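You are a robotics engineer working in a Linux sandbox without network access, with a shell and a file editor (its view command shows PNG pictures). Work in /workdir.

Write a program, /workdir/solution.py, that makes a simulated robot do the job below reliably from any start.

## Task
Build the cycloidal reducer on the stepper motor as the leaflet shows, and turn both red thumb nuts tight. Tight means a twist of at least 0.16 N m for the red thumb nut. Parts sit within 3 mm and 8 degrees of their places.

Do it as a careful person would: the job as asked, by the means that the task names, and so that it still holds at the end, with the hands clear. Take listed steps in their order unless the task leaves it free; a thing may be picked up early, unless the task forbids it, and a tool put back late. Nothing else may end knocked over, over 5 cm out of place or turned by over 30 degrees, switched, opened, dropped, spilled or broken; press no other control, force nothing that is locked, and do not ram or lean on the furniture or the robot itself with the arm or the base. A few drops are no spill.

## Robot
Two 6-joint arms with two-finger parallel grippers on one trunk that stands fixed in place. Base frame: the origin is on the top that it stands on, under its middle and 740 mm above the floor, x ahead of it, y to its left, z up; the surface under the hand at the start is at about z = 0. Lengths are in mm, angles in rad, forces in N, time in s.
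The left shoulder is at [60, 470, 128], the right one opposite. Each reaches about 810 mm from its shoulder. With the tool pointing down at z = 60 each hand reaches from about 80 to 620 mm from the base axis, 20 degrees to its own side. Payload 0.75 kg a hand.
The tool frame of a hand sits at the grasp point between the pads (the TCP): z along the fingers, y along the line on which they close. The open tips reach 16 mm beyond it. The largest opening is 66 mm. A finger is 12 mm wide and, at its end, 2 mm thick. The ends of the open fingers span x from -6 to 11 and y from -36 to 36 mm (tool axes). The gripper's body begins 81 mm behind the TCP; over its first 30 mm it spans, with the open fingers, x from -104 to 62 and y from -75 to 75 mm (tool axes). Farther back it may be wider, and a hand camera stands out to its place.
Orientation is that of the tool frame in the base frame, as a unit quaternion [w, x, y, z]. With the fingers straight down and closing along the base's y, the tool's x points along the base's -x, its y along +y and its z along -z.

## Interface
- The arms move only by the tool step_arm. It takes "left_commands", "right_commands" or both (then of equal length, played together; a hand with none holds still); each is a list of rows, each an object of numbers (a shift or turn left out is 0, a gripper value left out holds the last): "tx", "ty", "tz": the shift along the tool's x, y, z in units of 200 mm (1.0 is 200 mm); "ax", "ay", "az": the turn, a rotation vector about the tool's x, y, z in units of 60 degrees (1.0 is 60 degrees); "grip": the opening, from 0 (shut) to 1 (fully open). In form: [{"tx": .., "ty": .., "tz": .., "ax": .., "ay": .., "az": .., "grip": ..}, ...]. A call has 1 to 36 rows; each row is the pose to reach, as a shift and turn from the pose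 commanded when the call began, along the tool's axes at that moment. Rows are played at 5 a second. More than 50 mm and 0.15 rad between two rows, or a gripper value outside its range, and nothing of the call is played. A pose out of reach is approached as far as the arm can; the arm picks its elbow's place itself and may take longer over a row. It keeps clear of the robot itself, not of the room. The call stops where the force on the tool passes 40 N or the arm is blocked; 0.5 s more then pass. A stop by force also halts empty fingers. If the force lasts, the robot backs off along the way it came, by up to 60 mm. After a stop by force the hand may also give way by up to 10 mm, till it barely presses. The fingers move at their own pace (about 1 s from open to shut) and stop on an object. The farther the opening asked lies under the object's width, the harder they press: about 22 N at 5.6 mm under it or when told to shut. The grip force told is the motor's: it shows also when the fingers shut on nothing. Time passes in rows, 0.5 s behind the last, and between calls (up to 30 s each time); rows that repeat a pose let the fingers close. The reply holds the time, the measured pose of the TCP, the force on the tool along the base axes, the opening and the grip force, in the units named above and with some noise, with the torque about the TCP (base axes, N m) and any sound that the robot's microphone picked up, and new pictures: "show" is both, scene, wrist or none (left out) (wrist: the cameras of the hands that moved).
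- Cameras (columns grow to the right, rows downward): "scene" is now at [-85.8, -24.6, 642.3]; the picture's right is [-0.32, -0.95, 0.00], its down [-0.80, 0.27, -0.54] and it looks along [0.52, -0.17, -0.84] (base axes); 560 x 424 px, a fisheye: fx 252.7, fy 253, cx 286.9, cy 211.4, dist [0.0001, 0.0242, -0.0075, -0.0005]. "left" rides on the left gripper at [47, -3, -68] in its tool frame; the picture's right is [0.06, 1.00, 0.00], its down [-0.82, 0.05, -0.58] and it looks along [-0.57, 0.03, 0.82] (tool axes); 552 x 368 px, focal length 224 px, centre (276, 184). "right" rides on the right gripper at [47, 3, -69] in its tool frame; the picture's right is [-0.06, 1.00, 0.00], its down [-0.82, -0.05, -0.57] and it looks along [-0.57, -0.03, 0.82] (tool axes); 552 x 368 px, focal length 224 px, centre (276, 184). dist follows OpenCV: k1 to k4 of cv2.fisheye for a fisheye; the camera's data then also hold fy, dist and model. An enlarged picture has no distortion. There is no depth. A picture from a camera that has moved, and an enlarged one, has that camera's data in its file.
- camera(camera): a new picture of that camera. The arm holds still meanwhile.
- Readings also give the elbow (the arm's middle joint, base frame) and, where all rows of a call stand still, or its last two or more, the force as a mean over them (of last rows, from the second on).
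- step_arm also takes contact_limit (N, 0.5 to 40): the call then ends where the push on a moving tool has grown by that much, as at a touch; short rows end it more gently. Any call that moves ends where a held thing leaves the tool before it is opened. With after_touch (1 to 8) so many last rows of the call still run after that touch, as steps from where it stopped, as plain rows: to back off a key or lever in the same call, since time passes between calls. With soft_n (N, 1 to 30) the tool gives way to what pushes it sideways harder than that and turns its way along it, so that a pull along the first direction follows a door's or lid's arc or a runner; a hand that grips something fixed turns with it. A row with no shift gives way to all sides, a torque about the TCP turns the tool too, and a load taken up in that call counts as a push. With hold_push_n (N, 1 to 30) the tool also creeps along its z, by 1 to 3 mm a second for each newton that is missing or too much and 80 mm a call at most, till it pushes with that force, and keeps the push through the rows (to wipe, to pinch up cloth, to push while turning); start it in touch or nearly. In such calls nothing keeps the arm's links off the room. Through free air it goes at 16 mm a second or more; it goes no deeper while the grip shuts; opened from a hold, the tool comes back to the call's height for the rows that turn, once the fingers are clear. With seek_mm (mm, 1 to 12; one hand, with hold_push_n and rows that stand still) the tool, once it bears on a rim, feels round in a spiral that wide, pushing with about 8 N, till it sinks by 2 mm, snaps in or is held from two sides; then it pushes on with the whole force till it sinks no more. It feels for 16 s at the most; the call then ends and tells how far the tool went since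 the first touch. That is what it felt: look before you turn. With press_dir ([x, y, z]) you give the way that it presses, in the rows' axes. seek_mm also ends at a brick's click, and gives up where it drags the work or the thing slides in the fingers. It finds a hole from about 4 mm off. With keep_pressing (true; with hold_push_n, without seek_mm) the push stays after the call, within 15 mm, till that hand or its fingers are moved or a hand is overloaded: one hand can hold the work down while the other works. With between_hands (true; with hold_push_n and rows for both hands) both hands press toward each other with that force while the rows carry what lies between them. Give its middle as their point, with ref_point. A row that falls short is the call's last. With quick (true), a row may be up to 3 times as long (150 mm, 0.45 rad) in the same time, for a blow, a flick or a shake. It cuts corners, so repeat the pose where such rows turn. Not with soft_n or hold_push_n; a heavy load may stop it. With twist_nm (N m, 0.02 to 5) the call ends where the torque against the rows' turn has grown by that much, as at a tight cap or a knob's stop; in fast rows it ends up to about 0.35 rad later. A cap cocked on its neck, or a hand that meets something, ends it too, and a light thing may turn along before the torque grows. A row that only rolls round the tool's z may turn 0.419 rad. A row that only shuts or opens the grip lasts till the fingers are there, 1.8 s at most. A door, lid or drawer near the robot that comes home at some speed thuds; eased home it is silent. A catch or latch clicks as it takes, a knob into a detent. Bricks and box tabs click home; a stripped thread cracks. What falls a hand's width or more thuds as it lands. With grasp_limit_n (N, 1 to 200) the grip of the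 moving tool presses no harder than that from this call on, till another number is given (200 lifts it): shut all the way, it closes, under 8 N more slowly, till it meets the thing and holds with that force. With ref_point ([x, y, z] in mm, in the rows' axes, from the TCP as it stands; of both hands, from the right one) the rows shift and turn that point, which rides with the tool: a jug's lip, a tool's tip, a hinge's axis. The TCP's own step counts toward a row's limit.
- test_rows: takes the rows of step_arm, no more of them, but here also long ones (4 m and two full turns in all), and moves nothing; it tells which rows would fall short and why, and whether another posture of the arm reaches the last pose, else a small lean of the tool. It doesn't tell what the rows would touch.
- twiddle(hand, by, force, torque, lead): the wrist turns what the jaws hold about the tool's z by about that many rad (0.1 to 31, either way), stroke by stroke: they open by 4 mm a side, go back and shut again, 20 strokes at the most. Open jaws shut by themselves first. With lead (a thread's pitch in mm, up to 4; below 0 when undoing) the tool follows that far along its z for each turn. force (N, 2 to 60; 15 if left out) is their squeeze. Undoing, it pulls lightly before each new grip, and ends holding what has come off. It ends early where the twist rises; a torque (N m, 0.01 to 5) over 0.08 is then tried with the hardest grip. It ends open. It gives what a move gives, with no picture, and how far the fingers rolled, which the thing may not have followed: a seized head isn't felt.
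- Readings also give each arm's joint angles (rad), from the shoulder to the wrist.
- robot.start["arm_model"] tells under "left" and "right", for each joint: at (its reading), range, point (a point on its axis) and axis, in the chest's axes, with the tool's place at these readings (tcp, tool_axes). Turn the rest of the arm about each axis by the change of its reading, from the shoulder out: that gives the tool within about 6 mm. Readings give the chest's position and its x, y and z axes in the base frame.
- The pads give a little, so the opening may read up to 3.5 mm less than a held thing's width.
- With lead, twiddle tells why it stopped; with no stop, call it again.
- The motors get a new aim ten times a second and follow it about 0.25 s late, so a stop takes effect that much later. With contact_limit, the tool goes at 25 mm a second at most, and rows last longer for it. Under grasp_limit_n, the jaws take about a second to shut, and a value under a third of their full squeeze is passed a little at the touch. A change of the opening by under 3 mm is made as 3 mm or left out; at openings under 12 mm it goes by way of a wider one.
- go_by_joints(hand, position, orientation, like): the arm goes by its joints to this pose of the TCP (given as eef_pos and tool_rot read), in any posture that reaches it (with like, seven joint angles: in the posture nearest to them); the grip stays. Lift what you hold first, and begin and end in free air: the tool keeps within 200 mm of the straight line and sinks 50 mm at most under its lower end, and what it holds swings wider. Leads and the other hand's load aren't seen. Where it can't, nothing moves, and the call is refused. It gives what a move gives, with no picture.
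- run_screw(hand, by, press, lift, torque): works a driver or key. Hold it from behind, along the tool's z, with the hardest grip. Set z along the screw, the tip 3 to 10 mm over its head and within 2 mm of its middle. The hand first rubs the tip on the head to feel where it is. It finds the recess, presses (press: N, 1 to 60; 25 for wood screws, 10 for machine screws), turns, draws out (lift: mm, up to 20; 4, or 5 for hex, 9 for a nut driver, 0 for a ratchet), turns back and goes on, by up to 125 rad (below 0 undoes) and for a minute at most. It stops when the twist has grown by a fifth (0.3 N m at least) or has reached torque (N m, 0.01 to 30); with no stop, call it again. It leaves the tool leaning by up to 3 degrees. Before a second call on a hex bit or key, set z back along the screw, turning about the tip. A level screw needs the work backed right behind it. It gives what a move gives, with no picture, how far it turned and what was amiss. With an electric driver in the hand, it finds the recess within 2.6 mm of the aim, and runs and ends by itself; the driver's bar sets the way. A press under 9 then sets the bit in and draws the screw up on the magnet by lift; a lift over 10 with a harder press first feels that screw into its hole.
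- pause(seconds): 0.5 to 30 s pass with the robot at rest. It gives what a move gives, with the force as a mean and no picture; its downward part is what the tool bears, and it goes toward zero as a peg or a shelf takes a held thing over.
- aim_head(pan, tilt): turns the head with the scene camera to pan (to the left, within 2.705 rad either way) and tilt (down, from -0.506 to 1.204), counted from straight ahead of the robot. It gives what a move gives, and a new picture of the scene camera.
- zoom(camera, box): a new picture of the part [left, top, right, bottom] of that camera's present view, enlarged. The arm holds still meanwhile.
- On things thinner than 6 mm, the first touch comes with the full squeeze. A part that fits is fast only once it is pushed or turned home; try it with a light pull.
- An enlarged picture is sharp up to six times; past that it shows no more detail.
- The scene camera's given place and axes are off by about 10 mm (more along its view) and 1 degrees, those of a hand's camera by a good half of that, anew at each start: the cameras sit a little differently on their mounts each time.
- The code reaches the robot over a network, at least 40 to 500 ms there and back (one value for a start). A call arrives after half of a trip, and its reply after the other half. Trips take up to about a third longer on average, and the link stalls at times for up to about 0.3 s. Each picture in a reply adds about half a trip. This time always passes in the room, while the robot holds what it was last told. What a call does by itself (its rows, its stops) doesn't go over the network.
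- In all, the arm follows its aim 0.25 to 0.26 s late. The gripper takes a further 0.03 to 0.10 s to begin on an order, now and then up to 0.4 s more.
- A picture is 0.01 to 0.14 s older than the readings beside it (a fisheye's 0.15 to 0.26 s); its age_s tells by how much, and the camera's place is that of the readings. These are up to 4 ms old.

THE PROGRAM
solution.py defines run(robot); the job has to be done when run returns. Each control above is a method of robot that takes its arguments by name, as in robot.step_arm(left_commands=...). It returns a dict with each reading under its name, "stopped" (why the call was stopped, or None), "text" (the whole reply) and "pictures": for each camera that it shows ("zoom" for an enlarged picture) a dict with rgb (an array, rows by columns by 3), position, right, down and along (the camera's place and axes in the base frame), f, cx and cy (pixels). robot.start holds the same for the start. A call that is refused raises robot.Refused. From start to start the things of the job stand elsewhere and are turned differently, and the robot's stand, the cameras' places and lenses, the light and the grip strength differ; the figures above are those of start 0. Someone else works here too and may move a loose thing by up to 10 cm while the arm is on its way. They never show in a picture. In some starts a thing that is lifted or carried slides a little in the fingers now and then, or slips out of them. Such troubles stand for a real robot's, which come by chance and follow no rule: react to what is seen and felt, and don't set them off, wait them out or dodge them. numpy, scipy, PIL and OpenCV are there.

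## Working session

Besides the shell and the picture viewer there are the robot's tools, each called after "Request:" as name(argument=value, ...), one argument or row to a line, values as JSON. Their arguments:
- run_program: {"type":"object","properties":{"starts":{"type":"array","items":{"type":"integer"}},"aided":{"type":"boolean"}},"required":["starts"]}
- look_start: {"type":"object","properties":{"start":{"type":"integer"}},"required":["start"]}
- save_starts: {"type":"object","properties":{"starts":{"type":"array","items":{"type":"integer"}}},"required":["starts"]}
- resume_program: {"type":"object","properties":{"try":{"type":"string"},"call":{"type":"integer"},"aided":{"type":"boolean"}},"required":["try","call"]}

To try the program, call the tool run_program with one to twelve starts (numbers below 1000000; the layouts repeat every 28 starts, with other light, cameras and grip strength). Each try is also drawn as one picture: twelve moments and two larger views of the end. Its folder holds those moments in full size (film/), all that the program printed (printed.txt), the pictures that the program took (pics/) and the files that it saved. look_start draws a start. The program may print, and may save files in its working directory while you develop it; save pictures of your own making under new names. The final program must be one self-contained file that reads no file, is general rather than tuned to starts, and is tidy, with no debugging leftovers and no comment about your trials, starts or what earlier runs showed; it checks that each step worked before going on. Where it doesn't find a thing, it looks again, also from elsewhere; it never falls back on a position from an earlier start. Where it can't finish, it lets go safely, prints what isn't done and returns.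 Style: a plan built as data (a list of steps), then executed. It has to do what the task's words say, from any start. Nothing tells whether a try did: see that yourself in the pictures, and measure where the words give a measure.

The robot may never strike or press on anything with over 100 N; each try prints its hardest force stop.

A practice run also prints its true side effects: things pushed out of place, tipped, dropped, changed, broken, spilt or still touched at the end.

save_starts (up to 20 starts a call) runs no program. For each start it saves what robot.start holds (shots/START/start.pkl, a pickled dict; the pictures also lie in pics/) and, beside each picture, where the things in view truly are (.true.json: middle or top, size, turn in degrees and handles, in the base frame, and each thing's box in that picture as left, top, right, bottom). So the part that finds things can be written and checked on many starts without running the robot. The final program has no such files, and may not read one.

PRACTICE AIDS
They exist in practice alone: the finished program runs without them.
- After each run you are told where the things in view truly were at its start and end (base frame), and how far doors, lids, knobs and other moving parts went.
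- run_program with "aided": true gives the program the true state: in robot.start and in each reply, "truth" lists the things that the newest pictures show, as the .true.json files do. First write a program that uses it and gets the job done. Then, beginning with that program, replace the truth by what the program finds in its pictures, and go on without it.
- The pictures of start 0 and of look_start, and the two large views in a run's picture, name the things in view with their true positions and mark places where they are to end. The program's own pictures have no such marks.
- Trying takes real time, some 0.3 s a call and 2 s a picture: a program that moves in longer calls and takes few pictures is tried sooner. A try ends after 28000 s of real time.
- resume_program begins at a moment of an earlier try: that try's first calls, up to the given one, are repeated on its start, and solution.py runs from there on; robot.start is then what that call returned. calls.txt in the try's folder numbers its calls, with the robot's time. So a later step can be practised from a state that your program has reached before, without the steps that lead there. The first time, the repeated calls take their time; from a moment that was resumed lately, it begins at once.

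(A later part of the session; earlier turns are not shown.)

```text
       ~~~~~~~~~~~~~~~^^^^^^
  File "solution.py", line 1391, in find_motor
    fit = tile.search(MOTOR, inv(tile.pose) @ pose(guess[:3, 3]), (), *doubt)
TypeError: _s() takes from 3 to 4 positional arguments but 7 were given

CRASH e "solution.py", line 1409, in get_bearings
    if self.find_motor(view):
       ~~~~~~~~~~~~~~~^^^^^^
  File "solution.py", line 1391, in find_motor
    fit = tile.search(MOTOR, inv(tile.pose) @ pose(guess[:3, 3]), (), *doubt)
TypeError: _s() takes from 3 to 4 positional arguments but 7 were given

CRASH e "solution.py", line 1409, in get_bearings
    if self.find_motor(view):
       ~~~~~~~~~~~~~~~^^^^^^
  File "solution.py", line 1391, in find_motor
    fit = tile.search(MOTOR, inv(tile.pose) @ pose(guess[:3, 3]), (), *doubt)
TypeError: _s() takes from 3 to 4 positional arguments but 7 were given

CRASH e "solution.py", line 1409, in get_bearings
    if self.find_motor(view):
       ~~~~~~~~~~~~~~~^^^^^^
  File "solution.py", line 1391, in find_motor
    fit = tile.search(MOTOR, inv(tile.pose) @ pose(guess[:3, 3]), (), *doubt)
TypeError: _s() takes from 3 to 4 positional arguments but 7 were given

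CRASH e "solution.py", line 1409, in get_bearings
    if self.find_motor(view):
       ~~~~~~~~~~~~~~~^^^^^^
  File "solution.py", line 1391, in find_motor
    fit = tile.search(MOTOR, inv(tile.pose) @ pose(guess[:3, 3]), (), *doubt)
TypeError: _s() takes from 3 to 4 positional arguments but 7 were given

Not done: find the motor, the leaflet and the parts.
Not done: let both hands learn where they truly are.
Not done: slide the seven rollers onto the pins.
Not done: set the lobed disc on the cam.
Not done: set the output flange's pins into the disc.
Not done: lay the cover over the flange and the studs.
Not done: start both red thumb nuts on the studs.
Not done: turn both red thumb nuts tight.

start 95: the program ran to its end; ended at 25 s after 35 calls; force stops 0; side effects: none; picture: runs/038_start95/film.png
truly, at the start (base frame, mm): roller middle [165.0, 214.0, 8.0], turned -176.0 degrees; roller middle [435.0, -126.0, 8.0], turned -37.0 degrees; roller middle [326.0, 225.0, 8.0], turned -51.0 degrees; roller middle [293.0, 87.0, 8.0], turned 103.0 degrees; lobed disc middle [420.0, 194.0, 10.0], turned 150.0 degrees; output flange middle [434.0, 9.0, 24.0], turned -8.0 degrees; cover middle [361.0, -179.0, 8.0], turned 92.0 degrees; red thumb nut middle [476.0, -312.0, 7.0], turned 86.0 degrees; red thumb nut middle [431.0, -67.0, 7.0], turned 116.0 degrees; brass thumb nut middle [315.0, 325.0, 7.0], turned 90.0 degrees; brass thumb nut middle [255.0, 325.0, 7.0], turned 90.0 degrees; toothed rack middle [320.0, 426.0, 16.0], turned 86.0 degrees; leaflet middle [601.0, -61.0, 133.0], turned -88.0 degrees; toothed rack middle [244.0, 425.0, 16.0], turned -87.0 degrees; cover plate middle [405.0, 425.0, 9.0], turned -2.0 degrees
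truly, at the end (base frame, mm): roller middle [435.0, -126.0, 8.0], turned -37.0 degrees; roller middle [326.0, 225.0, 8.0], turned -51.0 degrees; roller middle [293.0, 87.0, 8.0], turned 103.0 degrees; lobed disc middle [420.0, 194.0, 10.0], turned 150.0 degrees; output flange middle [434.0, 9.0, 24.0], turned -8.0 degrees; cover middle [361.0, -179.0, 8.0], turned 92.0 degrees; red thumb nut middle [476.0, -312.0, 7.0], turned 86.0 degrees; red thumb nut middle [431.0, -67.0, 7.0], turned 116.0 degrees; toothed rack middle [320.0, 426.0, 16.0], turned 86.0 degrees; toothed rack middle [244.0, 425.0, 16.0], turned -87.0 degrees; brass thumb nut middle [315.0, 325.0, 7.0], turned 90.0 degrees; brass thumb nut middle [255.0, 325.0, 7.0], turned 90.0 degrees; cover plate middle [405.0, 425.0, 9.0], turned -2.0 degrees; leaflet middle [593.0, 590.0, 133.0], turned -90.0 degrees; servo middle [245.0, 730.0, 22.0], turned -84.0 degrees
ngs
    if self.find_motor(view):
       ~~~~~~~~~~~~~~~^^^^^^
  File "solution.py", line 1391, in find_motor
    fit = tile.search(MOTOR, inv(tile.pose) @ pose(guess[:3, 3]), (), *doubt)
TypeError: _s() takes from 3 to 4 positional arguments but 7 were given

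CRASH e "solution.py", line 1409, in get_bearings
    if self.find_motor(view):
       ~~~~~~~~~~~~~~~^^^^^^
  File "solution.py", line 1391, in find_motor
    fit = tile.search(MOTOR, inv(tile.pose) @ pose(guess[:3, 3]), (), *doubt)
TypeError: _s() takes from 3 to 4 positional arguments but 7 were given

CRASH e "solution.py", line 1409, in get_bearings
    if self.find_motor(view):
       ~~~~~~~~~~~~~~~^^^^^^
  File "solution.py", line 1391, in find_motor
    fit = tile.search(MOTOR, inv(tile.pose) @ pose(guess[:3, 3]), (), *doubt)
TypeError: _s() takes from 3 to 4 positional arguments but 7 were given

CRASH e "solution.py", line 1409, in get_bearings
    if self.find_motor(view):
       ~~~~~~~~~~~~~~~^^^^^^
  File "solution.py", line 1391, in find_motor
    fit = tile.search(MOTOR, inv(tile.pose) @ pose(guess[:3, 3]), (), *doubt)
TypeError: _s() takes from 3 to 4 positional arguments but 7 were given

CRASH e "solution.py", line 1409, in get_bearings
    if self.find_motor(view):
       ~~~~~~~~~~~~~~~^^^^^^
  File "solution.py", line 1391, in find_motor
    fit = tile.search(MOTOR, inv(tile.pose) @ pose(guess[:3, 3]), (), *doubt)
TypeError: _s() takes from 3 to 4 positional arguments but 7 were given

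CRASH e "solution.py", line 1409, in get_bearings
    if self.find_motor(view):
       ~~~~~~~~~~~~~~~^^^^^^
  File "solution.py", line 1391, in find_motor
    fit = tile.search(MOTOR, inv(tile.pose) @ pose(guess[:3, 3]), (), *doubt)
TypeError: _s() takes from 3 to 4 positional arguments but 7 were given

CRASH e "solution.py", line 1409, in get_bearings
    if self.find_motor(view):
       ~~~~~~~~~~~~~~~^^^^^^
  File "solution.py", line 1391, in find_motor
    fit = tile.search(MOTOR, inv(tile.pose) @ pose(guess[:3, 3]), (), *doubt)
TypeError: _s() takes from 3 to 4 positional arguments but 7 were given

Not done: find the motor, the leaflet and the parts.
Not done: let both hands learn where they truly are.
Not done: slide the seven rollers onto the pins.
Not done: set the lobed disc on the cam.
Not done: set the output flange's pins into the disc.
Not done: lay the cover over the flange and the studs.
Not done: start both red thumb nuts on the studs.
Not done: turn both red thumb nuts tight.

start 96: the program ran to its end; ended at 26 s after 35 calls; force stops 0; side effects: none; picture: runs/038_start96/film.png
truly, at the start (base frame, mm): roller middle [434.0, -19.0, 8.0], turned -155.0 degrees; roller middle [377.0, 144.0, 8.0], turned 67.0 degrees; roller middle [250.0, 22.0, 8.0], turned 162.0 degrees; roller middle [303.0, 159.0, 8.0], turned -136.0 degrees; roller middle [291.0, 214.0, 8.0], turned -130.0 degrees; roller middle [364.0, 104.0, 8.0], turned -81.0 degrees; lobed disc middle [360.0, 251.0, 10.0], turned -5.0 degrees; output flange middle [387.0, -88.0, 24.0], turned 168.0 degrees; cover middle [212.0, -281.0, 8.0], turned -71.0 degrees; red thumb nut middle [243.0, -68.0, 7.0], turned 93.0 degrees; red thumb nut middle [177.0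, -159.0, 7.0], turned 122.0 degrees; leaflet middle [562.0, 83.0, 133.0], turned -91.0 degrees; brass thumb nut middle [315.0, 375.0, 7.0], turned 90.0 degrees; brass thumb nut middle [255.0, 375.0, 7.0], turned 90.0 degrees
truly, at the end (base frame, mm): roller middle [434.0, -19.0, 8.0], turned -155.0 degrees; roller middle [377.0, 144.0, 8.0], turned 67.0 degrees; roller middle [250.0, 22.0, 8.0], turned 162.0 degrees; roller middle [206.0, 64.0, 8.0], turned 138.0 degrees; roller middle [303.0, 159.0, 8.0], turned -136.0 degrees; roller middle [291.0, 214.0, 8.0], turned -130.0 degrees; roller middle [364.0, 104.0, 8.0], turned -81.0 degrees; lobed disc middle [360.0, 251.0, 10.0], turned -5.0 degrees; output flange middle [387.0, -88.0, 24.0], turned 168.0 degrees; cover middle [212.0, -281.0, 8.0], turned -71.0 degrees; red thumb nut middle [243.0, -68.0, 7.0], turned 93.0 degrees; red thumb nut middle [177.0, -159.0, 7.0], turned 122.0 degrees; brass thumb nut middle [315.0, 375.0, 7.0], turned 90.0 degrees; toothed rack middle [321.0, 475.0, 16.0], turned 86.0 degrees; brass thumb nut middle [255.0, 375.0, 7.0], turned 90.0 degrees; toothed rack middle [245.0, 474.0, 16.0], turned -87.0 degrees
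ngs
    if self.find_motor(view):
       ~~~~~~~~~~~~~~~^^^^^^
  File "solution.py", line 1391, in find_motor
    fit = tile.search(MOTOR, inv(tile.pose) @ pose(guess[:3, 3]), (), *doubt)
TypeError: _s() takes from 3 to 4 positional arguments but 7 were given

CRASH e "solution.py", line 1409, in get_bearings
    if self.find_motor(view):
       ~~~~~~~~~~~~~~~^^^^^^
  File "solution.py", line 1391, in find_motor
    fit = tile.search(MOTOR, inv(tile.pose) @ pose(guess[:3, 3]), (), *doubt)
TypeError: _s() takes from 3 to 4 positional arguments but 7 were given

CRASH e "solution.py", line 1409, in get_bearings
    if self.find_motor(view):
       ~~~~~~~~~~~~~~~^^^^^^
  File "solution.py", line 1391, in find_motor
    fit = tile.search(MOTOR, inv(tile.pose) @ pose(guess[:3, 3]), (), *doubt)
TypeError: _s() takes from 3 to 4 positional arguments but 7 were given

CRASH e "solution.py", line 1409, in get_bearings
    if self.find_motor(view):
       ~~~~~~~~~~~~~~~^^^^^^
  File "solution.py", line 1391, in find_motor
    fit = tile.search(MOTOR, inv(tile.pose) @ pose(guess[:3, 3]), (), *doubt)
TypeError: _s() takes from 3 to 4 positional arguments but 7 were given

CRASH e "solution.py", line 1409, in get_bearings
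    if self.find_motor(view):
       ~~~~~~~~~~~~~~~^^^^^^
  File "solution.py", line 1391, in find_motor
    fit = tile.search(MOTOR, inv(tile.pose) @ pose(guess[:3, 3]), (), *doubt)
TypeError: _s() takes from 3 to 4 positional arguments but 7 were given

CRASH e "solution.py", line 1409, in get_bearings
    if self.find_motor(view):
       ~~~~~~~~~~~~~~~^^^^^^
  File "solution.py", line 1391, in find_motor
    fit = tile.search(MOTOR, inv(tile.pose) @ pose(guess[:3, 3]), (), *doubt)
TypeError: _s() takes from 3 to 4 positional arguments but 7 were given

CRASH e "solution.py", line 1409, in get_bearings
    if self.find_motor(view):
       ~~~~~~~~~~~~~~~^^^^^^
  File "solution.py", line 1391, in find_motor
    fit = tile.search(MOTOR, inv(tile.pose) @ pose(guess[:3, 3]), (), *doubt)
TypeError: _s() takes from 3 to 4 positional arguments but 7 were given

Not done: find the motor, the leaflet and the parts.
Not done: let both hands learn where they truly are.
Not done: slide the seven rollers onto the pins.
Not done: set the lobed disc on the cam.
Not done: set the output flange's pins into the disc.
Not done: lay the cover over the flange and the studs.
Not done: start both red thumb nuts on the studs.
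Not done: turn both red thumb nuts tight.

start 97: the program ran to its end; ended at 33 s after 35 calls; force stops 0; side effects: none; picture: runs/038_start97/film.png
truly, at the start (base frame, mm): roller middle [402.0, -70.0, 8.0], turned 139.0 degrees; roller middle [389.0, 82.0, 8.0], turned -117.0 degrees; roller middle [248.0, -65.0, 8.0], turned -28.0 degrees; roller middle [417.0, 193.0, 8.0], turned 136.0 degrees; lobed disc middle [283.0, 214.0, 10.0], turned -158.0 degrees; output flange middle [263.0, -291.0, 24.0], turned -178.0 degrees; cover middle [368.0, -189.0, 8.0], turned -91.0 degrees; red thumb nut middle [123.0, 34.0, 7.0], turned -129.0 degrees; red thumb nut middle [121.0, -286.0, 7.0], turned 180.0 degrees; leaflet middle [546.0, -48.0, 133.0], turned -94.0 degrees; brass thumb nut middle [265.0, 375.0, 7.0], turned 90.0 degrees; brass thumb nut middle [205.0, 375.0, 7.0], turned 90.0 degrees; toothed rack middle [270.0, 476.0, 16.0], turned 86.0 degrees
truly, at the end (base frame, mm): roller middle [402.0, -70.0, 8.0], turned 139.0 degrees; roller middle [147.0, -75.0, 8.0], turned -59.0 degrees; roller middle [389.0, 82.0, 8.0], turned -117.0 degrees; roller middle [248.0, -65.0, 8.0], turned -28.0 degrees; roller middle [417.0, 193.0, 8.0], turned 136.0 degrees; lobed disc middle [283.0, 214.0, 10.0], turned -158.0 degrees; output flange middle [263.0, -291.0, 24.0], turned -178.0 degrees; cover middle [368.0, -189.0, 8.0], turned -91.0 degrees; red thumb nut middle [123.0, 34.0, 7.0], turned -129.0 degrees; red thumb nut middle [121.0, -286.0, 7.0], turned 180.0 degrees; brass thumb nut middle [265.0, 375.0, 7.0], turned 90.0 degrees; toothed rack middle [270.0, 476.0, 16.0], turned 86.0 degrees; brass thumb nut middle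 [205.0, 375.0, 7.0], turned 90.0 degrees; cover plate middle [355.0, 475.0, 9.0], turned -2.0 degrees; toothed rack middle [194.0, 475.0, 16.0], turned -87.0 degrees; leaflet middle [543.0, 640.0, 133.0], turned -90.0 degrees
ngs
    if self.find_motor(view):
       ~~~~~~~~~~~~~~~^^^^^^
  File "solution.py", line 1391, in find_motor
    fit = tile.search(MOTOR, inv(tile.pose) @ pose(guess[:3, 3]), (), *doubt)
TypeError: _s() takes from 3 to 4 positional arguments but 7 were given

CRASH e "solution.py", line 1409, in get_bearings
    if self.find_motor(view):
       ~~~~~~~~~~~~~~~^^^^^^
  File "solution.py", line 1391, in find_motor
    fit = tile.search(MOTOR, inv(tile.pose) @ pose(guess[:3, 3]), (), *doubt)
TypeError: _s() takes from 3 to 4 positional arguments but 7 were given

CRASH e "solution.py", line 1409, in get_bearings
    if self.find_motor(view):
       ~~~~~~~~~~~~~~~^^^^^^
  File "solution.py", line 1391, in find_motor
    fit = tile.search(MOTOR, inv(tile.pose) @ pose(guess[:3, 3]), (), *doubt)
TypeError: _s() takes from 3 to 4 positional arguments but 7 were given

CRASH e "solution.py", line 1409, in get_bearings
    if self.find_motor(view):
       ~~~~~~~~~~~~~~~^^^^^^
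  File "solution.py", line 1391, in find_motor
    fit = tile.search(MOTOR, inv(tile.pose) @ pose(guess[:3, 3]), (), *doubt)
TypeError: _s() takes from 3 to 4 positional arguments but 7 were given

CRASH e "solution.py", line 1409, in get_bearings
    if self.find_motor(view):
       ~~~~~~~~~~~~~~~^^^^^^
  File "solution.py", line 1391, in find_motor
    fit = tile.search(MOTOR, inv(tile.pose) @ pose(guess[:3, 3]), (), *doubt)
TypeError: _s() takes from 3 to 4 positional arguments but 7 were given

CRASH e "solution.py", line 1409, in get_bearings
    if self.find_motor(view):
       ~~~~~~~~~~~~~~~^^^^^^
  File "solution.py", line 1391, in find_motor
    fit = tile.search(MOTOR, inv(tile.pose) @ pose(guess[:3, 3]), (), *doubt)
TypeError: _s() takes from 3 to 4 positional arguments but 7 were given

CRASH e "solution.py", line 1409, in get_bearings
    if self.find_motor(view):
       ~~~~~~~~~~~~~~~^^^^^^
  File "solution.py", line 1391, in find_motor
    fit = tile.search(MOTOR, inv(tile.pose) @ pose(guess[:3, 3]), (), *doubt)
TypeError: _s() takes from 3 to 4 positional arguments but 7 were given

Not done: find the motor, the leaflet and the parts.
Not done: let both hands learn where they truly are.
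Not done: slide the seven rollers onto the pins.
Not done: set the lobed disc on the cam.
Not done: set the output flange's pins into the disc.
Not done: lay the cover over the flange and the studs.
Not done: start both red thumb nuts on the studs.
Not done: turn both red thumb nuts tight.

start 112: the program ran to its end; ended at 27 s after 35 calls; force stops 0; side effects: none; picture: runs/038_start112/film.png
truly, at the start (base frame, mm): roller middle [329.0, 176.0, 8.0], turned 151.0 degrees; roller middle [283.0, 72.0, 8.0], turned 23.0 degrees; roller middle [364.0, 90.0, 8.0], turned 71.0 degrees; roller middle [337.0, -112.0, 8.0], turned 73.0 degrees; roller middle [410.0, 33.0, 8.0], turned 39.0 degrees; lobed disc middle [247.0, 147.0, 10.0], turned -15.0 degrees; output flange middle [298.0, -179.0, 24.0], turned 145.0 degrees; cover middle [233.0, -335.0, 8.0], turned -25.0 degrees; red thumb nut middle [88.0, -300.0, 7.0], turned -45.0 degrees; red thumb nut middle [390.0, -154.0, 7.0], turned 1.0 degrees; leaflet middle [552.0, -62.0, 133.0], turned -85.0 degrees; brass thumb nut middle [265.0, 325.0, 7.0], turned 90.0 degrees; brass thumb nut middle [205.0, 325.0, 7.0], turned 90.0 degrees; toothed rack middle [271.0, 425.0, 16.0], turned 86.0 degrees; cover plate middle [355.0, 425.0, 9.0], turned -2.0 degrees; toothed rack middle [195.0, 424.0, 16.0], turned -87.0 degrees
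truly, at the end (base frame, mm): roller middle [329.0, 176.0, 8.0], turned 151.0 degrees; roller middle [283.0, 72.0, 8.0], turned 23.0 degrees; roller middle [185.0, 14.0, 8.0], turned 52.0 degrees; roller middle [138.0, -63.0, 8.0], turned -161.0 degrees; roller middle [364.0, 90.0, 8.0], turned 71.0 degrees; roller middle [337.0, -112.0, 8.0], turned 73.0 degrees; roller middle [410.0, 33.0, 8.0], turned 39.0 degrees; lobed disc middle [247.0, 147.0, 10.0], turned -15.0 degrees; output flange middle [298.0, -179.0, 24.0], turned 145.0 degrees; cover middle [233.0, -335.0, 8.0], turned -25.0 degrees; red thumb nut middle [88.0, -300.0, 7.0], turned -45.0 degrees; red thumb nut middle [390.0, -154.0, 7.0], turned 1.0 degrees; toothed rack middle [271.0, 425.0, 16.0], turned 86.0 degrees; cover plate middle [355.0, 425.0, 9.0], turned -2.0 degrees; brass thumb nut middle [265.0, 325.0, 7.0], turned 90.0 degrees; toothed rack middle [195.0, 424.0, 16.0], turned -87.0 degrees
ngs
    if self.find_motor(view):
       ~~~~~~~~~~~~~~~^^^^^^
  File "solution.py", line 1391, in find_motor
    fit = tile.search(MOTOR, inv(tile.pose) @ pose(guess[:3, 3]), (), *doubt)
TypeError: _s() takes from 3 to 4 positional arguments but 7 were given

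CRASH e "solution.py", line 1409, in get_bearings
    if self.find_motor(view):
       ~~~~~~~~~~~~~~~^^^^^^
  File "solution.py", line 1391, in find_motor
    fit = tile.search(MOTOR, inv(tile.pose) @ pose(guess[:3, 3]), (), *doubt)
TypeError: _s() takes from 3 to 4 positional arguments but 7 were given

CRASH e "solution.py", line 1409, in get_bearings
    if self.find_motor(view):
       ~~~~~~~~~~~~~~~^^^^^^
  File "solution.py", line 1391, in find_motor
    fit = tile.search(MOTOR, inv(tile.pose) @ pose(guess[:3, 3]), (), *doubt)
TypeError: _s() takes from 3 to 4 positional arguments but 7 were given

CRASH e "solution.py", line 1409, in get_bearings
    if self.find_motor(view):
       ~~~~~~~~~~~~~~~^^^^^^
  File "solution.py", line 1391, in find_motor
    fit = tile.search(MOTOR, inv(tile.pose) @ pose(guess[:3, 3]), (), *doubt)
TypeError: _s() takes from 3 to 4 positional arguments but 7 were given

CRASH e "solution.py", line 1409, in get_bearings
    if self.find_motor(view):
       ~~~~~~~~~~~~~~~^^^^^^
  File "solution.py", line 1391, in find_motor
    fit = tile.search(MOTOR, inv(tile.pose) @ pose(guess[:3, 3]), (), *doubt)
TypeError: _s() takes from 3 to 4 positional arguments but 7 were given

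CRASH e "solution.py", line 1409, in get_bearings
    if self.find_motor(view):
       ~~~~~~~~~~~~~~~^^^^^^
  File "solution.py", line 1391, in find_motor
    fit = tile.search(MOTOR, inv(tile.pose) @ pose(guess[:3, 3]), (), *doubt)
TypeError: _s() takes from 3 to 4 positional arguments but 7 were given

CRASH e "solution.py", line 1409, in get_bearings
    if self.find_motor(view):
       ~~~~~~~~~~~~~~~^^^^^^
  File "solution.py", line 1391, in find_motor
    fit = tile.search(MOTOR, inv(tile.pose) @ pose(guess[:3, 3]), (), *doubt)
TypeError: _s() takes from 3 to 4 positional arguments but 7 were given

Not done: find the motor, the leaflet and the parts.
Not done: let both hands learn where they truly are.
Not done: slide the seven rollers onto the pins.
Not done: set the lobed disc on the cam.
Not done: set the output flange's pins into the disc.
Not done: lay the cover over the flange and the studs.
Not done: start both red thumb nuts on the studs.
Not done: turn both red thumb nuts tight.

start 113: the program ran to its end; ended at 26 s after 35 calls; force stops 0; side effects: none; picture: runs/038_start113/film.png
truly, at the start (base frame, mm): roller middle [468.0, 295.0, 8.0], turned 10.0 degrees; roller middle [286.0, -74.0, 8.0], turned 99.0 degrees; roller middle [229.0, 129.0, 8.0], turned -8.0 degrees; roller middle [331.0, 264.0, 8.0], turned 102.0 degrees; roller middle [411.0, -5.0, 8.0], turned 108.0 degrees; roller middle [397.0, 61.0, 8.0], turned -86.0 degrees; lobed disc middle [207.0, 243.0, 10.0], turned 99.0 degrees; output flange middle [332.0, 113.0, 24.0], turned -22.0 degrees; cover middle [265.0, -256.0, 8.0], turned -69.0 degrees; red thumb nut middle [452.0, -272.0, 7.0], turned -169.0 degrees; red thumb nut middle [245.0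, 59.0, 7.0], turned -25.0 degrees; brass thumb nut middle [315.0, 375.0, 7.0], turned 90.0 degrees; brass thumb nut middle [255.0, 375.0, 7.0], turned 90.0 degrees; leaflet middle [567.0, 36.0, 133.0], turned -87.0 degrees; toothed rack middle [320.0, 476.0, 16.0], turned 86.0 degrees; toothed rack middle [244.0, 475.0, 16.0], turned -87.0 degrees
truly, at the end (base frame, mm): roller middle [468.0, 295.0, 8.0], turned 10.0 degrees; roller middle [286.0, -74.0, 8.0], turned 99.0 degrees; roller middle [229.0, 129.0, 8.0], turned -8.0 degrees; roller middle [331.0, 264.0, 8.0], turned 102.0 degrees; roller middle [411.0, -5.0, 8.0], turned 108.0 degrees; roller middle [397.0, 61.0, 8.0], turned -86.0 degrees; lobed disc middle [207.0, 243.0, 10.0], turned 99.0 degrees; output flange middle [332.0, 113.0, 24.0], turned -22.0 degrees; cover middle [265.0, -256.0, 8.0], turned -69.0 degrees; red thumb nut middle [452.0, -272.0, 7.0], turned -169.0 degrees; red thumb nut middle [245.0, 59.0, 7.0], turned -25.0 degrees; brass thumb nut middle [315.0, 375.0, 7.0], turned 90.0 degrees; brass thumb nut middle [255.0, 375.0, 7.0], turned 90.0 degrees; toothed rack middle [320.0, 476.0, 16.0], turned 86.0 degrees; toothed rack middle [244.0, 475.0, 16.0], turned -87.0 degrees; cover plate middle [405.0, 475.0, 9.0], turned -2.0 degrees
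ngs
    if self.find_motor(view):
       ~~~~~~~~~~~~~~~^^^^^^
  File "solution.py", line 1391, in find_motor
    fit = tile.search(MOTOR, inv(tile.pose) @ pose(guess[:3, 3]), (), *doubt)
TypeError: _s() takes from 3 to 4 positional arguments but 7 were given

CRASH e "solution.py", line 1409, in get_bearings
    if self.find_motor(view):
       ~~~~~~~~~~~~~~~^^^^^^
  File "solution.py", line 1391, in find_motor
    fit = tile.search(MOTOR, inv(tile.pose) @ pose(guess[:3, 3]), (), *doubt)
TypeError: _s() takes from 3 to 4 positional arguments but 7 were given

CRASH e "solution.py", line 1409, in get_bearings
    if self.find_motor(view):
       ~~~~~~~~~~~~~~~^^^^^^
  File "solution.py", line 1391, in find_motor
    fit = tile.search(MOTOR, inv(tile.pose) @ pose(guess[:3, 3]), (), *doubt)
TypeError: _s() takes from 3 to 4 positional arguments but 7 were given

CRASH e "solution.py", line 1409, in get_bearings
    if self.find_motor(view):
       ~~~~~~~~~~~~~~~^^^^^^
  File "solution.py", line 1391, in find_motor
    fit = tile.search(MOTOR, inv(tile.pose) @ pose(guess[:3, 3]), (), *doubt)
TypeError: _s() takes from 3 to 4 positional arguments but 7 were given

CRASH e "solution.py", line 1409, in get_bearings
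    if self.find_motor(view):
       ~~~~~~~~~~~~~~~^^^^^^
  File "solution.py", line 1391, in find_motor
    fit = tile.search(MOTOR, inv(tile.pose) @ pose(guess[:3, 3]), (), *doubt)
TypeError: _s() takes from 3 to 4 positional arguments but 7 were given

CRASH e "solution.py", line 1409, in get_bearings
    if self.find_motor(view):
       ~~~~~~~~~~~~~~~^^^^^^
  File "solution.py", line 1391, in find_motor
    fit = tile.search(MOTOR, inv(tile.pose) @ pose(guess[:3, 3]), (), *doubt)
TypeError: _s() takes from 3 to 4 positional arguments but 7 were given

CRASH e "solution.py", line 1409, in get_bearings
    if self.find_motor(view):
       ~~~~~~~~~~~~~~~^^^^^^
  File "solution.py", line 1391, in find_motor
    fit = tile.search(MOTOR, inv(tile.pose) @ pose(guess[:3, 3]), (), *doubt)
TypeError: _s() takes from 3 to 4 positional arguments but 7 were given

Not done: find the motor, the leaflet and the parts.
Not done: let both hands learn where they truly are.
Not done: slide the seven rollers onto the pins.
Not done: set the lobed disc on the cam.
Not done: set the output flange's pins into the disc.
Not done: lay the cover over the flange and the studs.
Not done: start both red thumb nuts on the studs.
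Not done: turn both red thumb nuts tight.

start 114: the program ran to its end; ended at 28 s after 35 calls; force stops 0; side effects: none; picture: runs/038_start114/film.png
truly, at the start (base frame, mm): roller middle [329.0, 208.0, 8.0], turned -122.0 degrees; roller middle [376.0, 70.0, 8.0], turned 117.0 degrees; lobed disc middle [307.0, 85.0, 10.0], turned -57.0 degrees; output flange middle [178.0, 13.0, 24.0], turned 48.0 degrees; cover middle [302.0, -280.0, 8.0], turned 136.0 degrees; red thumb nut middle [286.0, -141.0, 7.0], turned 41.0 degrees; red thumb nut middle [332.0, -141.0, 7.0], turned 93.0 degrees; leaflet middle [548.0, -13.0, 133.0], turned -92.0 degrees; brass thumb nut middle [265.0, 325.0, 7.0], turned 90.0 degrees; brass thumb nut middle [205.0, 325.0, 7.0], turned 90.0 degrees; toothed rack middle [270.0, 426.0, 16.0], turned 86.0 degrees; cover plate middle [355.0, 425.0, 9.0], turned -2.0 degrees; toothed rack middle [194.0, 425.0, 16.0], turned -87.0 degrees
truly, at the end (base frame, mm): roller middle [204.0, 80.0, 8.0], turned -43.0 degrees; roller middle [329.0, 208.0, 8.0], turned -122.0 degrees; roller middle [376.0, 70.0, 8.0], turned 117.0 degrees; lobed disc middle [307.0, 85.0, 10.0], turned -57.0 degrees; output flange middle [178.0, 13.0, 24.0], turned 48.0 degrees; cover middle [302.0, -280.0, 8.0], turned 136.0 degrees; red thumb nut middle [286.0, -141.0, 7.0], turned 41.0 degrees; red thumb nut middle [332.0, -141.0, 7.0], turned 93.0 degrees; toothed rack middle [270.0, 426.0, 16.0], turned 86.0 degrees; cover plate middle [355.0, 425.0, 9.0], turned -2.0 degrees; brass thumb nut middle [265.0, 325.0, 7.0], turned 90.0 degrees; toothed rack middle [194.0, 425.0, 16.0], turned -87.0 degrees; brass thumb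 nut middle [205.0, 325.0, 7.0], turned 90.0 degrees; leaflet middle [543.0, 590.0, 133.0], turned -90.0 degrees; servo middle [195.0, 730.0, 22.0], turned -84.0 degrees
ngs
    if self.find_motor(view):
       ~~~~~~~~~~~~~~~^^^^^^
  File "solution.py", line 1391, in find_motor
    fit = tile.search(MOTOR, inv(tile.pose) @ pose(guess[:3, 3]), (), *doubt)
TypeError: _s() takes from 3 to 4 positional arguments but 7 were given

CRASH e "solution.py", line 1409, in get_bearings
    if self.find_motor(view):
       ~~~~~~~~~~~~~~~^^^^^^
  File "solution.py", line 1391, in find_motor
    fit = tile.search(MOTOR, inv(tile.pose) @ pose(guess[:3, 3]), (), *doubt)
TypeError: _s() takes from 3 to 4 positional arguments but 7 were given

CRASH e "solution.py", line 1409, in get_bearings
    if self.find_motor(view):
       ~~~~~~~~~~~~~~~^^^^^^
  File "solution.py", line 1391, in find_motor
    fit = tile.search(MOTOR, inv(tile.pose) @ pose(guess[:3, 3]), (), *doubt)
TypeError: _s() takes from 3 to 4 positional arguments but 7 were given

CRASH e "solution.py", line 1409, in get_bearings
    if self.find_motor(view):
       ~~~~~~~~~~~~~~~^^^^^^
  File "solution.py", line 1391, in find_motor
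    fit = tile.search(MOTOR, inv(tile.pose) @ pose(guess[:3, 3]), (), *doubt)
TypeError: _s() takes from 3 to 4 positional arguments but 7 were given

CRASH e "solution.py", line 1409, in get_bearings
    if self.find_motor(view):
       ~~~~~~~~~~~~~~~^^^^^^
  File "solution.py", line 1391, in find_motor
    fit = tile.search(MOTOR, inv(tile.pose) @ pose(guess[:3, 3]), (), *doubt)
TypeError: _s() takes from 3 to 4 positional arguments but 7 were given

CRASH e "solution.py", line 1409, in get_bearings
    if self.find_motor(view):
       ~~~~~~~~~~~~~~~^^^^^^
  File "solution.py", line 1391, in find_motor
    fit = tile.search(MOTOR, inv(tile.pose) @ pose(guess[:3, 3]), (), *doubt)
TypeError: _s() takes from 3 to 4 positional arguments but 7 were given

CRASH e "solution.py", line 1409, in get_bearings
    if self.find_motor(view):
       ~~~~~~~~~~~~~~~^^^^^^
  File "solution.py", line 1391, in find_motor
    fit = tile.search(MOTOR, inv(tile.pose) @ pose(guess[:3, 3]), (), *doubt)
TypeError: _s() takes from 3 to 4 positional arguments but 7 were given

Not done: find the motor, the leaflet and the parts.
Not done: let both hands learn where they truly are.
Not done: slide the seven rollers onto the pins.
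Not done: set the lobed disc on the cam.
Not done: set the output flange's pins into the disc.
Not done: lay the cover over the flange and the studs.
Not done: start both red thumb nuts on the studs.
Not done: turn both red thumb nuts tight.

start 115: the program ran to its end; ended at 27 s after 35 calls; force stops 0; side effects: none; picture: runs/038_start115/film.png
truly, at the start (base frame, mm): roller middle [263.0, 139.0, 8.0], turned 73.0 degrees; roller middle [204.0, 84.0, 8.0], turned 112.0 degrees; roller middle [305.0, 136.0, 8.0], turned -35.0 degrees; roller middle [205.0, 1.0, 8.0], turned 93.0 degrees; roller middle [416.0, -82.0, 8.0], turned 89.0 degrees; roller middle [131.0, 255.0, 8.0], turned 151.0 degrees; lobed disc middle [392.0, 203.0, 10.0], turned -4.0 degrees; output flange middle [297.0, 199.0, 24.0], turned 5.0 degrees; cover middle [341.0, -201.0, 8.0], turned -137.0 degrees; red thumb nut middle [171.0, -196.0, 7.0], turned -149.0 degrees; red thumb nut middle [217.0, -168.0, 7.0], turned 167.0 degrees; leaflet middle [566.0, 38.0, 133.0], turned -88.0 degrees; brass thumb nut middle [265.0, 375.0, 7.0], turned 90.0 degrees; brass thumb nut middle [205.0, 375.0, 7.0], turned 90.0 degrees; toothed rack middle [271.0, 475.0, 16.0], turned 86.0 degrees; cover plate middle [355.0, 475.0, 9.0], turned -2.0 degrees
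truly, at the end (base frame, mm): roller middle [263.0, 139.0, 8.0], turned 73.0 degrees; roller middle [204.0, 84.0, 8.0], turned 112.0 degrees; roller middle [305.0, 136.0, 8.0], turned -35.0 degrees; roller middle [205.0, 1.0, 8.0], turned 93.0 degrees; roller middle [416.0, -82.0, 8.0], turned 89.0 degrees; lobed disc middle [392.0, 203.0, 10.0], turned -4.0 degrees; output flange middle [297.0, 199.0, 24.0], turned 5.0 degrees; cover middle [341.0, -201.0, 8.0], turned -137.0 degrees; red thumb nut middle [171.0, -196.0, 7.0], turned -149.0 degrees; red thumb nut middle [217.0, -168.0, 7.0], turned 167.0 degrees; brass thumb nut middle [265.0, 375.0, 7.0], turned 90.0 degrees; toothed rack middle [271.0, 475.0, 16.0], turned 86.0 degrees; brass thumb nut middle [205.0, 375.0, 7.0], turned 90.0 degrees; cover plate middle [355.0, 475.0, 9.0], turned -2.0 degrees; toothed rack middle [195.0, 474.0, 16.0], turned -87.0 degrees; leaflet middle [544.0, 640.0, 133.0], turned -90.0 degrees
ngs
    if self.find_motor(view):
       ~~~~~~~~~~~~~~~^^^^^^
  File "solution.py", line 1391, in find_motor
    fit = tile.search(MOTOR, inv(tile.pose) @ pose(guess[:3, 3]), (), *doubt)
TypeError: _s() takes from 3 to 4 positional arguments but 7 were given

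CRASH e "solution.py", line 1409, in get_bearings
    if self.find_motor(view):
       ~~~~~~~~~~~~~~~^^^^^^
  File "solution.py", line 1391, in find_motor
    fit = tile.search(MOTOR, inv(tile.pose) @ pose(guess[:3, 3]), (), *doubt)
TypeError: _s() takes from 3 to 4 positional arguments but 7 were given

CRASH e "solution.py", line 1409, in get_bearings
    if self.find_motor(view):
       ~~~~~~~~~~~~~~~^^^^^^
  File "solution.py", line 1391, in find_motor
    fit = tile.search(MOTOR, inv(tile.pose) @ pose(guess[:3, 3]), (), *doubt)
TypeError: _s() takes from 3 to 4 positional arguments but 7 were given

CRASH e "solution.py", line 1409, in get_bearings
    if self.find_motor(view):
       ~~~~~~~~~~~~~~~^^^^^^
  File "solution.py", line 1391, in find_motor
    fit = tile.search(MOTOR, inv(tile.pose) @ pose(guess[:3, 3]), (), *doubt)
TypeError: _s() takes from 3 to 4 positional arguments but 7 were given

CRASH e "solution.py", line 1409, in get_bearings
    if self.find_motor(view):
       ~~~~~~~~~~~~~~~^^^^^^
  File "solution.py", line 1391, in find_motor
    fit = tile.search(MOTOR, inv(tile.pose) @ pose(guess[:3, 3]), (), *doubt)
TypeError: _s() takes from 3 to 4 positional arguments but 7 were given

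CRASH e "solution.py", line 1409, in get_bearings
    if self.find_motor(view):
       ~~~~~~~~~~~~~~~^^^^^^
  File "solution.py", line 1391, in find_motor
    fit = tile.search(MOTOR, inv(tile.pose) @ pose(guess[:3, 3]), (), *doubt)
TypeError: _s() takes from 3 to 4 positional arguments but 7 were given

CRASH e "solution.py", line 1409, in get_bearings
    if self.find_motor(view):
       ~~~~~~~~~~~~~~~^^^^^^
  File "solution.py", line 1391, in find_motor
    fit = tile.search(MOTOR, inv(tile.pose) @ pose(guess[:3, 3]), (), *doubt)
TypeError: _s() takes from 3 to 4 positional arguments but 7 were given

Not done: find the motor, the leaflet and the parts.
Not done: let both hands learn where they truly are.
Not done: slide the seven rollers onto the pins.
Not done: set the lobed disc on the cam.
Not done: set the output flange's pins into the disc.
Not done: lay the cover over the flange and the studs.
Not done: start both red thumb nuts on the studs.
Not done: turn both red thumb nuts tight.

start 116: the program ran to its end; ended at 36 s after 35 calls; force stops 0; side effects: none; picture: runs/038_start116/film.png
truly, at the start (base frame, mm): roller middle [404.0, 188.0, 8.0], turned -10.0 degrees; roller middle [302.0, 143.0, 8.0], turned 109.0 degrees; lobed disc middle [427.0, -14.0, 10.0], turned -91.0 degrees; output flange middle [438.0, 121.0, 24.0], turned -150.0 degrees; cover middle [398.0, -158.0, 8.0], turned -90.0 degrees; red thumb nut middle [154.0, -26.0, 7.0], turned 170.0 degrees; red thumb nut middle [262.0, -25.0, 7.0], turned 38.0 degrees; brass thumb nut middle [315.0, 375.0, 7.0], turned 90.0 degrees; brass thumb nut middle [255.0, 375.0, 7.0], turned 90.0 degrees; leaflet middle [611.0, -36.0, 133.0], turned -87.0 degrees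; toothed rack middle [320.0, 476.0, 16.0], turned 86.0 degrees; cover plate middle [405.0, 475.0, 9.0], turned -2.0 degrees; toothed rack middle [244.0, 475.0, 16.0], turned -87.0 degrees
truly, at the end (base frame, mm): roller middle [404.0, 188.0, 8.0], turned -10.0 degrees; roller middle [302.0, 143.0, 8.0], turned 109.0 degrees; roller middle [222.0, -40.0, 8.0], turned 11.0 degrees; roller middle [173.0, 131.0, 8.0], turned -151.0 degrees; lobed disc middle [427.0, -14.0, 10.0], turned -91.0 degrees; output flange middle [438.0, 121.0, 24.0], turned -150.0 degrees; cover middle [398.0, -158.0, 8.0], turned -90.0 degrees; red thumb nut middle [154.0, -26.0, 7.0], turned 170.0 degrees; red thumb nut middle [262.0, -25.0, 7.0], turned 38.0 degrees; brass thumb nut middle [315.0, 375.0, 7.0], turned 90.0 degrees; brass thumb nut middle [255.0, 375.0, 7.0], turned 90.0 degrees; toothed rack middle [320.0, 476.0, 16.0], turned 86.0 degrees; toothed rack middle [244.0, 475.0, 16.0], turned -87.0 degrees; cover plate middle [405.0, 475.0, 9.0], turned -2.0 degrees; leaflet middle [593.0, 640.0, 133.0], turned -90.0 degrees; servo middle [245.0, 780.0, 22.0], turned -84.0 degrees
ngs
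    if self.find_motor(view):
       ~~~~~~~~~~~~~~~^^^^^^
  File "solution.py", line 1391, in find_motor
    fit = tile.search(MOTOR, inv(tile.pose) @ pose(guess[:3, 3]), (), *doubt)
TypeError: _s() takes from 3 to 4 positional arguments but 7 were given

CRASH e "solution.py", line 1409, in get_bearings
    if self.find_motor(view):
       ~~~~~~~~~~~~~~~^^^^^^
  File "solution.py", line 1391, in find_motor
    fit = tile.search(MOTOR, inv(tile.pose) @ pose(guess[:3, 3]), (), *doubt)
TypeError: _s() takes from 3 to 4 positional arguments but 7 were given

CRASH e "solution.py", line 1409, in get_bearings
    if self.find_motor(view):
       ~~~~~~~~~~~~~~~^^^^^^
  File "solution.py", line 1391, in find_motor
    fit = tile.search(MOTOR, inv(tile.pose) @ pose(guess[:3, 3]), (), *doubt)
TypeError: _s() takes from 3 to 4 positional arguments but 7 were given

CRASH e "solution.py", line 1409, in get_bearings
    if self.find_motor(view):
       ~~~~~~~~~~~~~~~^^^^^^
  File "solution.py", line 1391, in find_motor
    fit = tile.search(MOTOR, inv(tile.pose) @ pose(guess[:3, 3]), (), *doubt)
TypeError: _s() takes from 3 to 4 positional arguments but 7 were given

CRASH e "solution.py", line 1409, in get_bearings
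    if self.find_motor(view):
       ~~~~~~~~~~~~~~~^^^^^^
  File "solution.py", line 1391, in find_motor
    fit = tile.search(MOTOR, inv(tile.pose) @ pose(guess[:3, 3]), (), *doubt)
TypeError: _s() takes from 3 to 4 positional arguments but 7 were given

CRASH e "solution.py", line 1409, in get_bearings
    if self.find_motor(view):
       ~~~~~~~~~~~~~~~^^^^^^
  File "solution.py", line 1391, in find_motor
    fit = tile.search(MOTOR, inv(tile.pose) @ pose(guess[:3, 3]), (), *doubt)
TypeError: _s() takes from 3 to 4 positional arguments but 7 were given

CRASH e "solution.py", line 1409, in get_bearings
    if self.find_motor(view):
       ~~~~~~~~~~~~~~~^^^^^^
  File "solution.py", line 1391, in find_motor
    fit = tile.search(MOTOR, inv(tile.pose) @ pose(guess[:3, 3]), (), *doubt)
TypeError: _s() takes from 3 to 4 positional arguments but 7 were given

Not done: find the motor, the leaflet and the parts.
Not done: let both hands learn where they truly are.
Not done: slide the seven rollers onto the pins.
Not done: set the lobed disc on the cam.
Not done: set the output flange's pins into the disc.
Not done: lay the cover over the flange and the studs.
Not done: start both red thumb nuts on the studs.
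Not done: turn both red thumb nuts tight.

start 117: the program ran to its end; ended at 39 s after 35 calls; force stops 0; side effects: none; picture: runs/038_start117/film.png
truly, at the start (base frame, mm): roller middle [429.0, 174.0, 8.0], turned -10.0 degrees; roller middle [300.0, 38.0, 8.0], turned -126.0 degrees; roller middle [423.0, 23.0, 8.0], turned -10.0 degrees; roller middle [402.0, 115.0, 8.0], turned -161.0 degrees; lobed disc middle [434.0, -202.0, 10.0], turned -179.0 degrees; output flange middle [68.0, -251.0, 24.0], turned -153.0 degrees; cover middle [277.0, -299.0, 8.0], turned -74.0 degrees; red thumb nut middle [342.0, 19.0, 7.0], turned -47.0 degrees; red thumb nut middle [154.0, -55.0, 7.0], turned -171.0 degrees; leaflet middle [602.0, -27.0, 133.0], turned -91.0 degrees; brass thumb nut middle [315.0, 275.0, 7.0], turned 90.0 degrees; brass thumb nut middle [255.0, 275.0, 7.0], turned 90.0 degrees; toothed rack middle [320.0, 376.0, 16.0], turned 86.0 degrees; cover plate middle [405.0, 375.0, 9.0], turned -2.0 degrees; toothed rack middle [244.0, 375.0, 16.0], turned -87.0 degrees
truly, at the end (base frame, mm): roller middle [186.0, -192.0, 8.0], turned -119.0 degrees; roller middle [268.0, -178.0, 8.0], turned -112.0 degrees; roller middle [429.0, 174.0, 8.0], turned -10.0 degrees; roller middle [300.0, 38.0, 8.0], turned -126.0 degrees; roller middle [423.0, 23.0, 8.0], turned -10.0 degrees; roller middle [242.0, -97.0, 8.0], turned 118.0 degrees; roller middle [402.0, 115.0, 8.0], turned -161.0 degrees; lobed disc middle [434.0, -202.0, 10.0], turned -179.0 degrees; output flange middle [68.0, -251.0, 24.0], turned -153.0 degrees; cover middle [277.0, -299.0, 8.0], turned -74.0 degrees; red thumb nut middle [342.0, 19.0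, 7.0], turned -47.0 degrees; red thumb nut middle [154.0, -55.0, 7.0], turned -171.0 degrees; toothed rack middle [244.0, 375.0, 16.0], turned -87.0 degrees; toothed rack middle [320.0, 376.0, 16.0], turned 86.0 degrees; cover plate middle [405.0, 375.0, 9.0], turned -2.0 degrees; brass thumb nut middle [315.0, 275.0, 7.0], turned 90.0 degrees
ngs
    if self.find_motor(view):
       ~~~~~~~~~~~~~~~^^^^^^
  File "solution.py", line 1391, in find_motor
    fit = tile.search(MOTOR, inv(tile.pose) @ pose(guess[:3, 3]), (), *doubt)
TypeError: _s() takes from 3 to 4 positional arguments but 7 were given

CRASH e "solution.py", line 1409, in get_bearings
    if self.find_motor(view):
       ~~~~~~~~~~~~~~~^^^^^^
  File "solution.py", line 1391, in find_motor
    fit = tile.search(MOTOR, inv(tile.pose) @ pose(guess[:3, 3]), (), *doubt)
TypeError: _s() takes from 3 to 4 positional arguments but 7 were given

CRASH e "solution.py", line 1409, in get_bearings
    if self.find_motor(view):
       ~~~~~~~~~~~~~~~^^^^^^
  File "solution.py", line 1391, in find_motor
    fit = tile.search(MOTOR, inv(tile.pose) @ pose(guess[:3, 3]), (), *doubt)
TypeError: _s() takes from 3 to 4 positional arguments but 7 were given

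CRASH e "solution.py", line 1409, in get_bearings
    if self.find_motor(view):
       ~~~~~~~~~~~~~~~^^^^^^
  File "solution.py", line 1391, in find_motor
    fit = tile.search(MOTOR, inv(tile.pose) @ pose(guess[:3, 3]), (), *doubt)
TypeError: _s() takes from 3 to 4 positional arguments but 7 were given

CRASH e "solution.py", line 1409, in get_bearings
    if self.find_motor(view):
       ~~~~~~~~~~~~~~~^^^^^^
  File "solution.py", line 1391, in find_motor
    fit = tile.search(MOTOR, inv(tile.pose) @ pose(guess[:3, 3]), (), *doubt)
TypeError: _s() takes from 3 to 4 positional arguments but 7 were given

CRASH e "solution.py", line 1409, in get_bearings
    if self.find_motor(view):
       ~~~~~~~~~~~~~~~^^^^^^
  File "solution.py", line 1391, in find_motor
    fit = tile.search(MOTOR, inv(tile.pose) @ pose(guess[:3, 3]), (), *doubt)
TypeError: _s() takes from 3 to 4 positional arguments but 7 were given

CRASH e "solution.py", line 1409, in get_bearings
    if self.find_motor(view):
       ~~~~~~~~~~~~~~~^^^^^^
  File "solution.py", line 1391, in find_motor
    fit = tile.search(MOTOR, inv(tile.pose) @ pose(guess[:3, 3]), (), *doubt)
TypeError: _s() takes from 3 to 4 positional arguments but 7 were given

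Not done: find the motor, the leaflet and the parts.
Not done: let both hands learn where they truly are.
Not done: slide the seven rollers onto the pins.
Not done: set the lobed disc on the cam.
Not done: set the output flange's pins into the disc.
Not done: lay the cover over the flange and the studs.
Not done: start both red thumb nuts on the studs.
Not done: turn both red thumb nuts tight.
```

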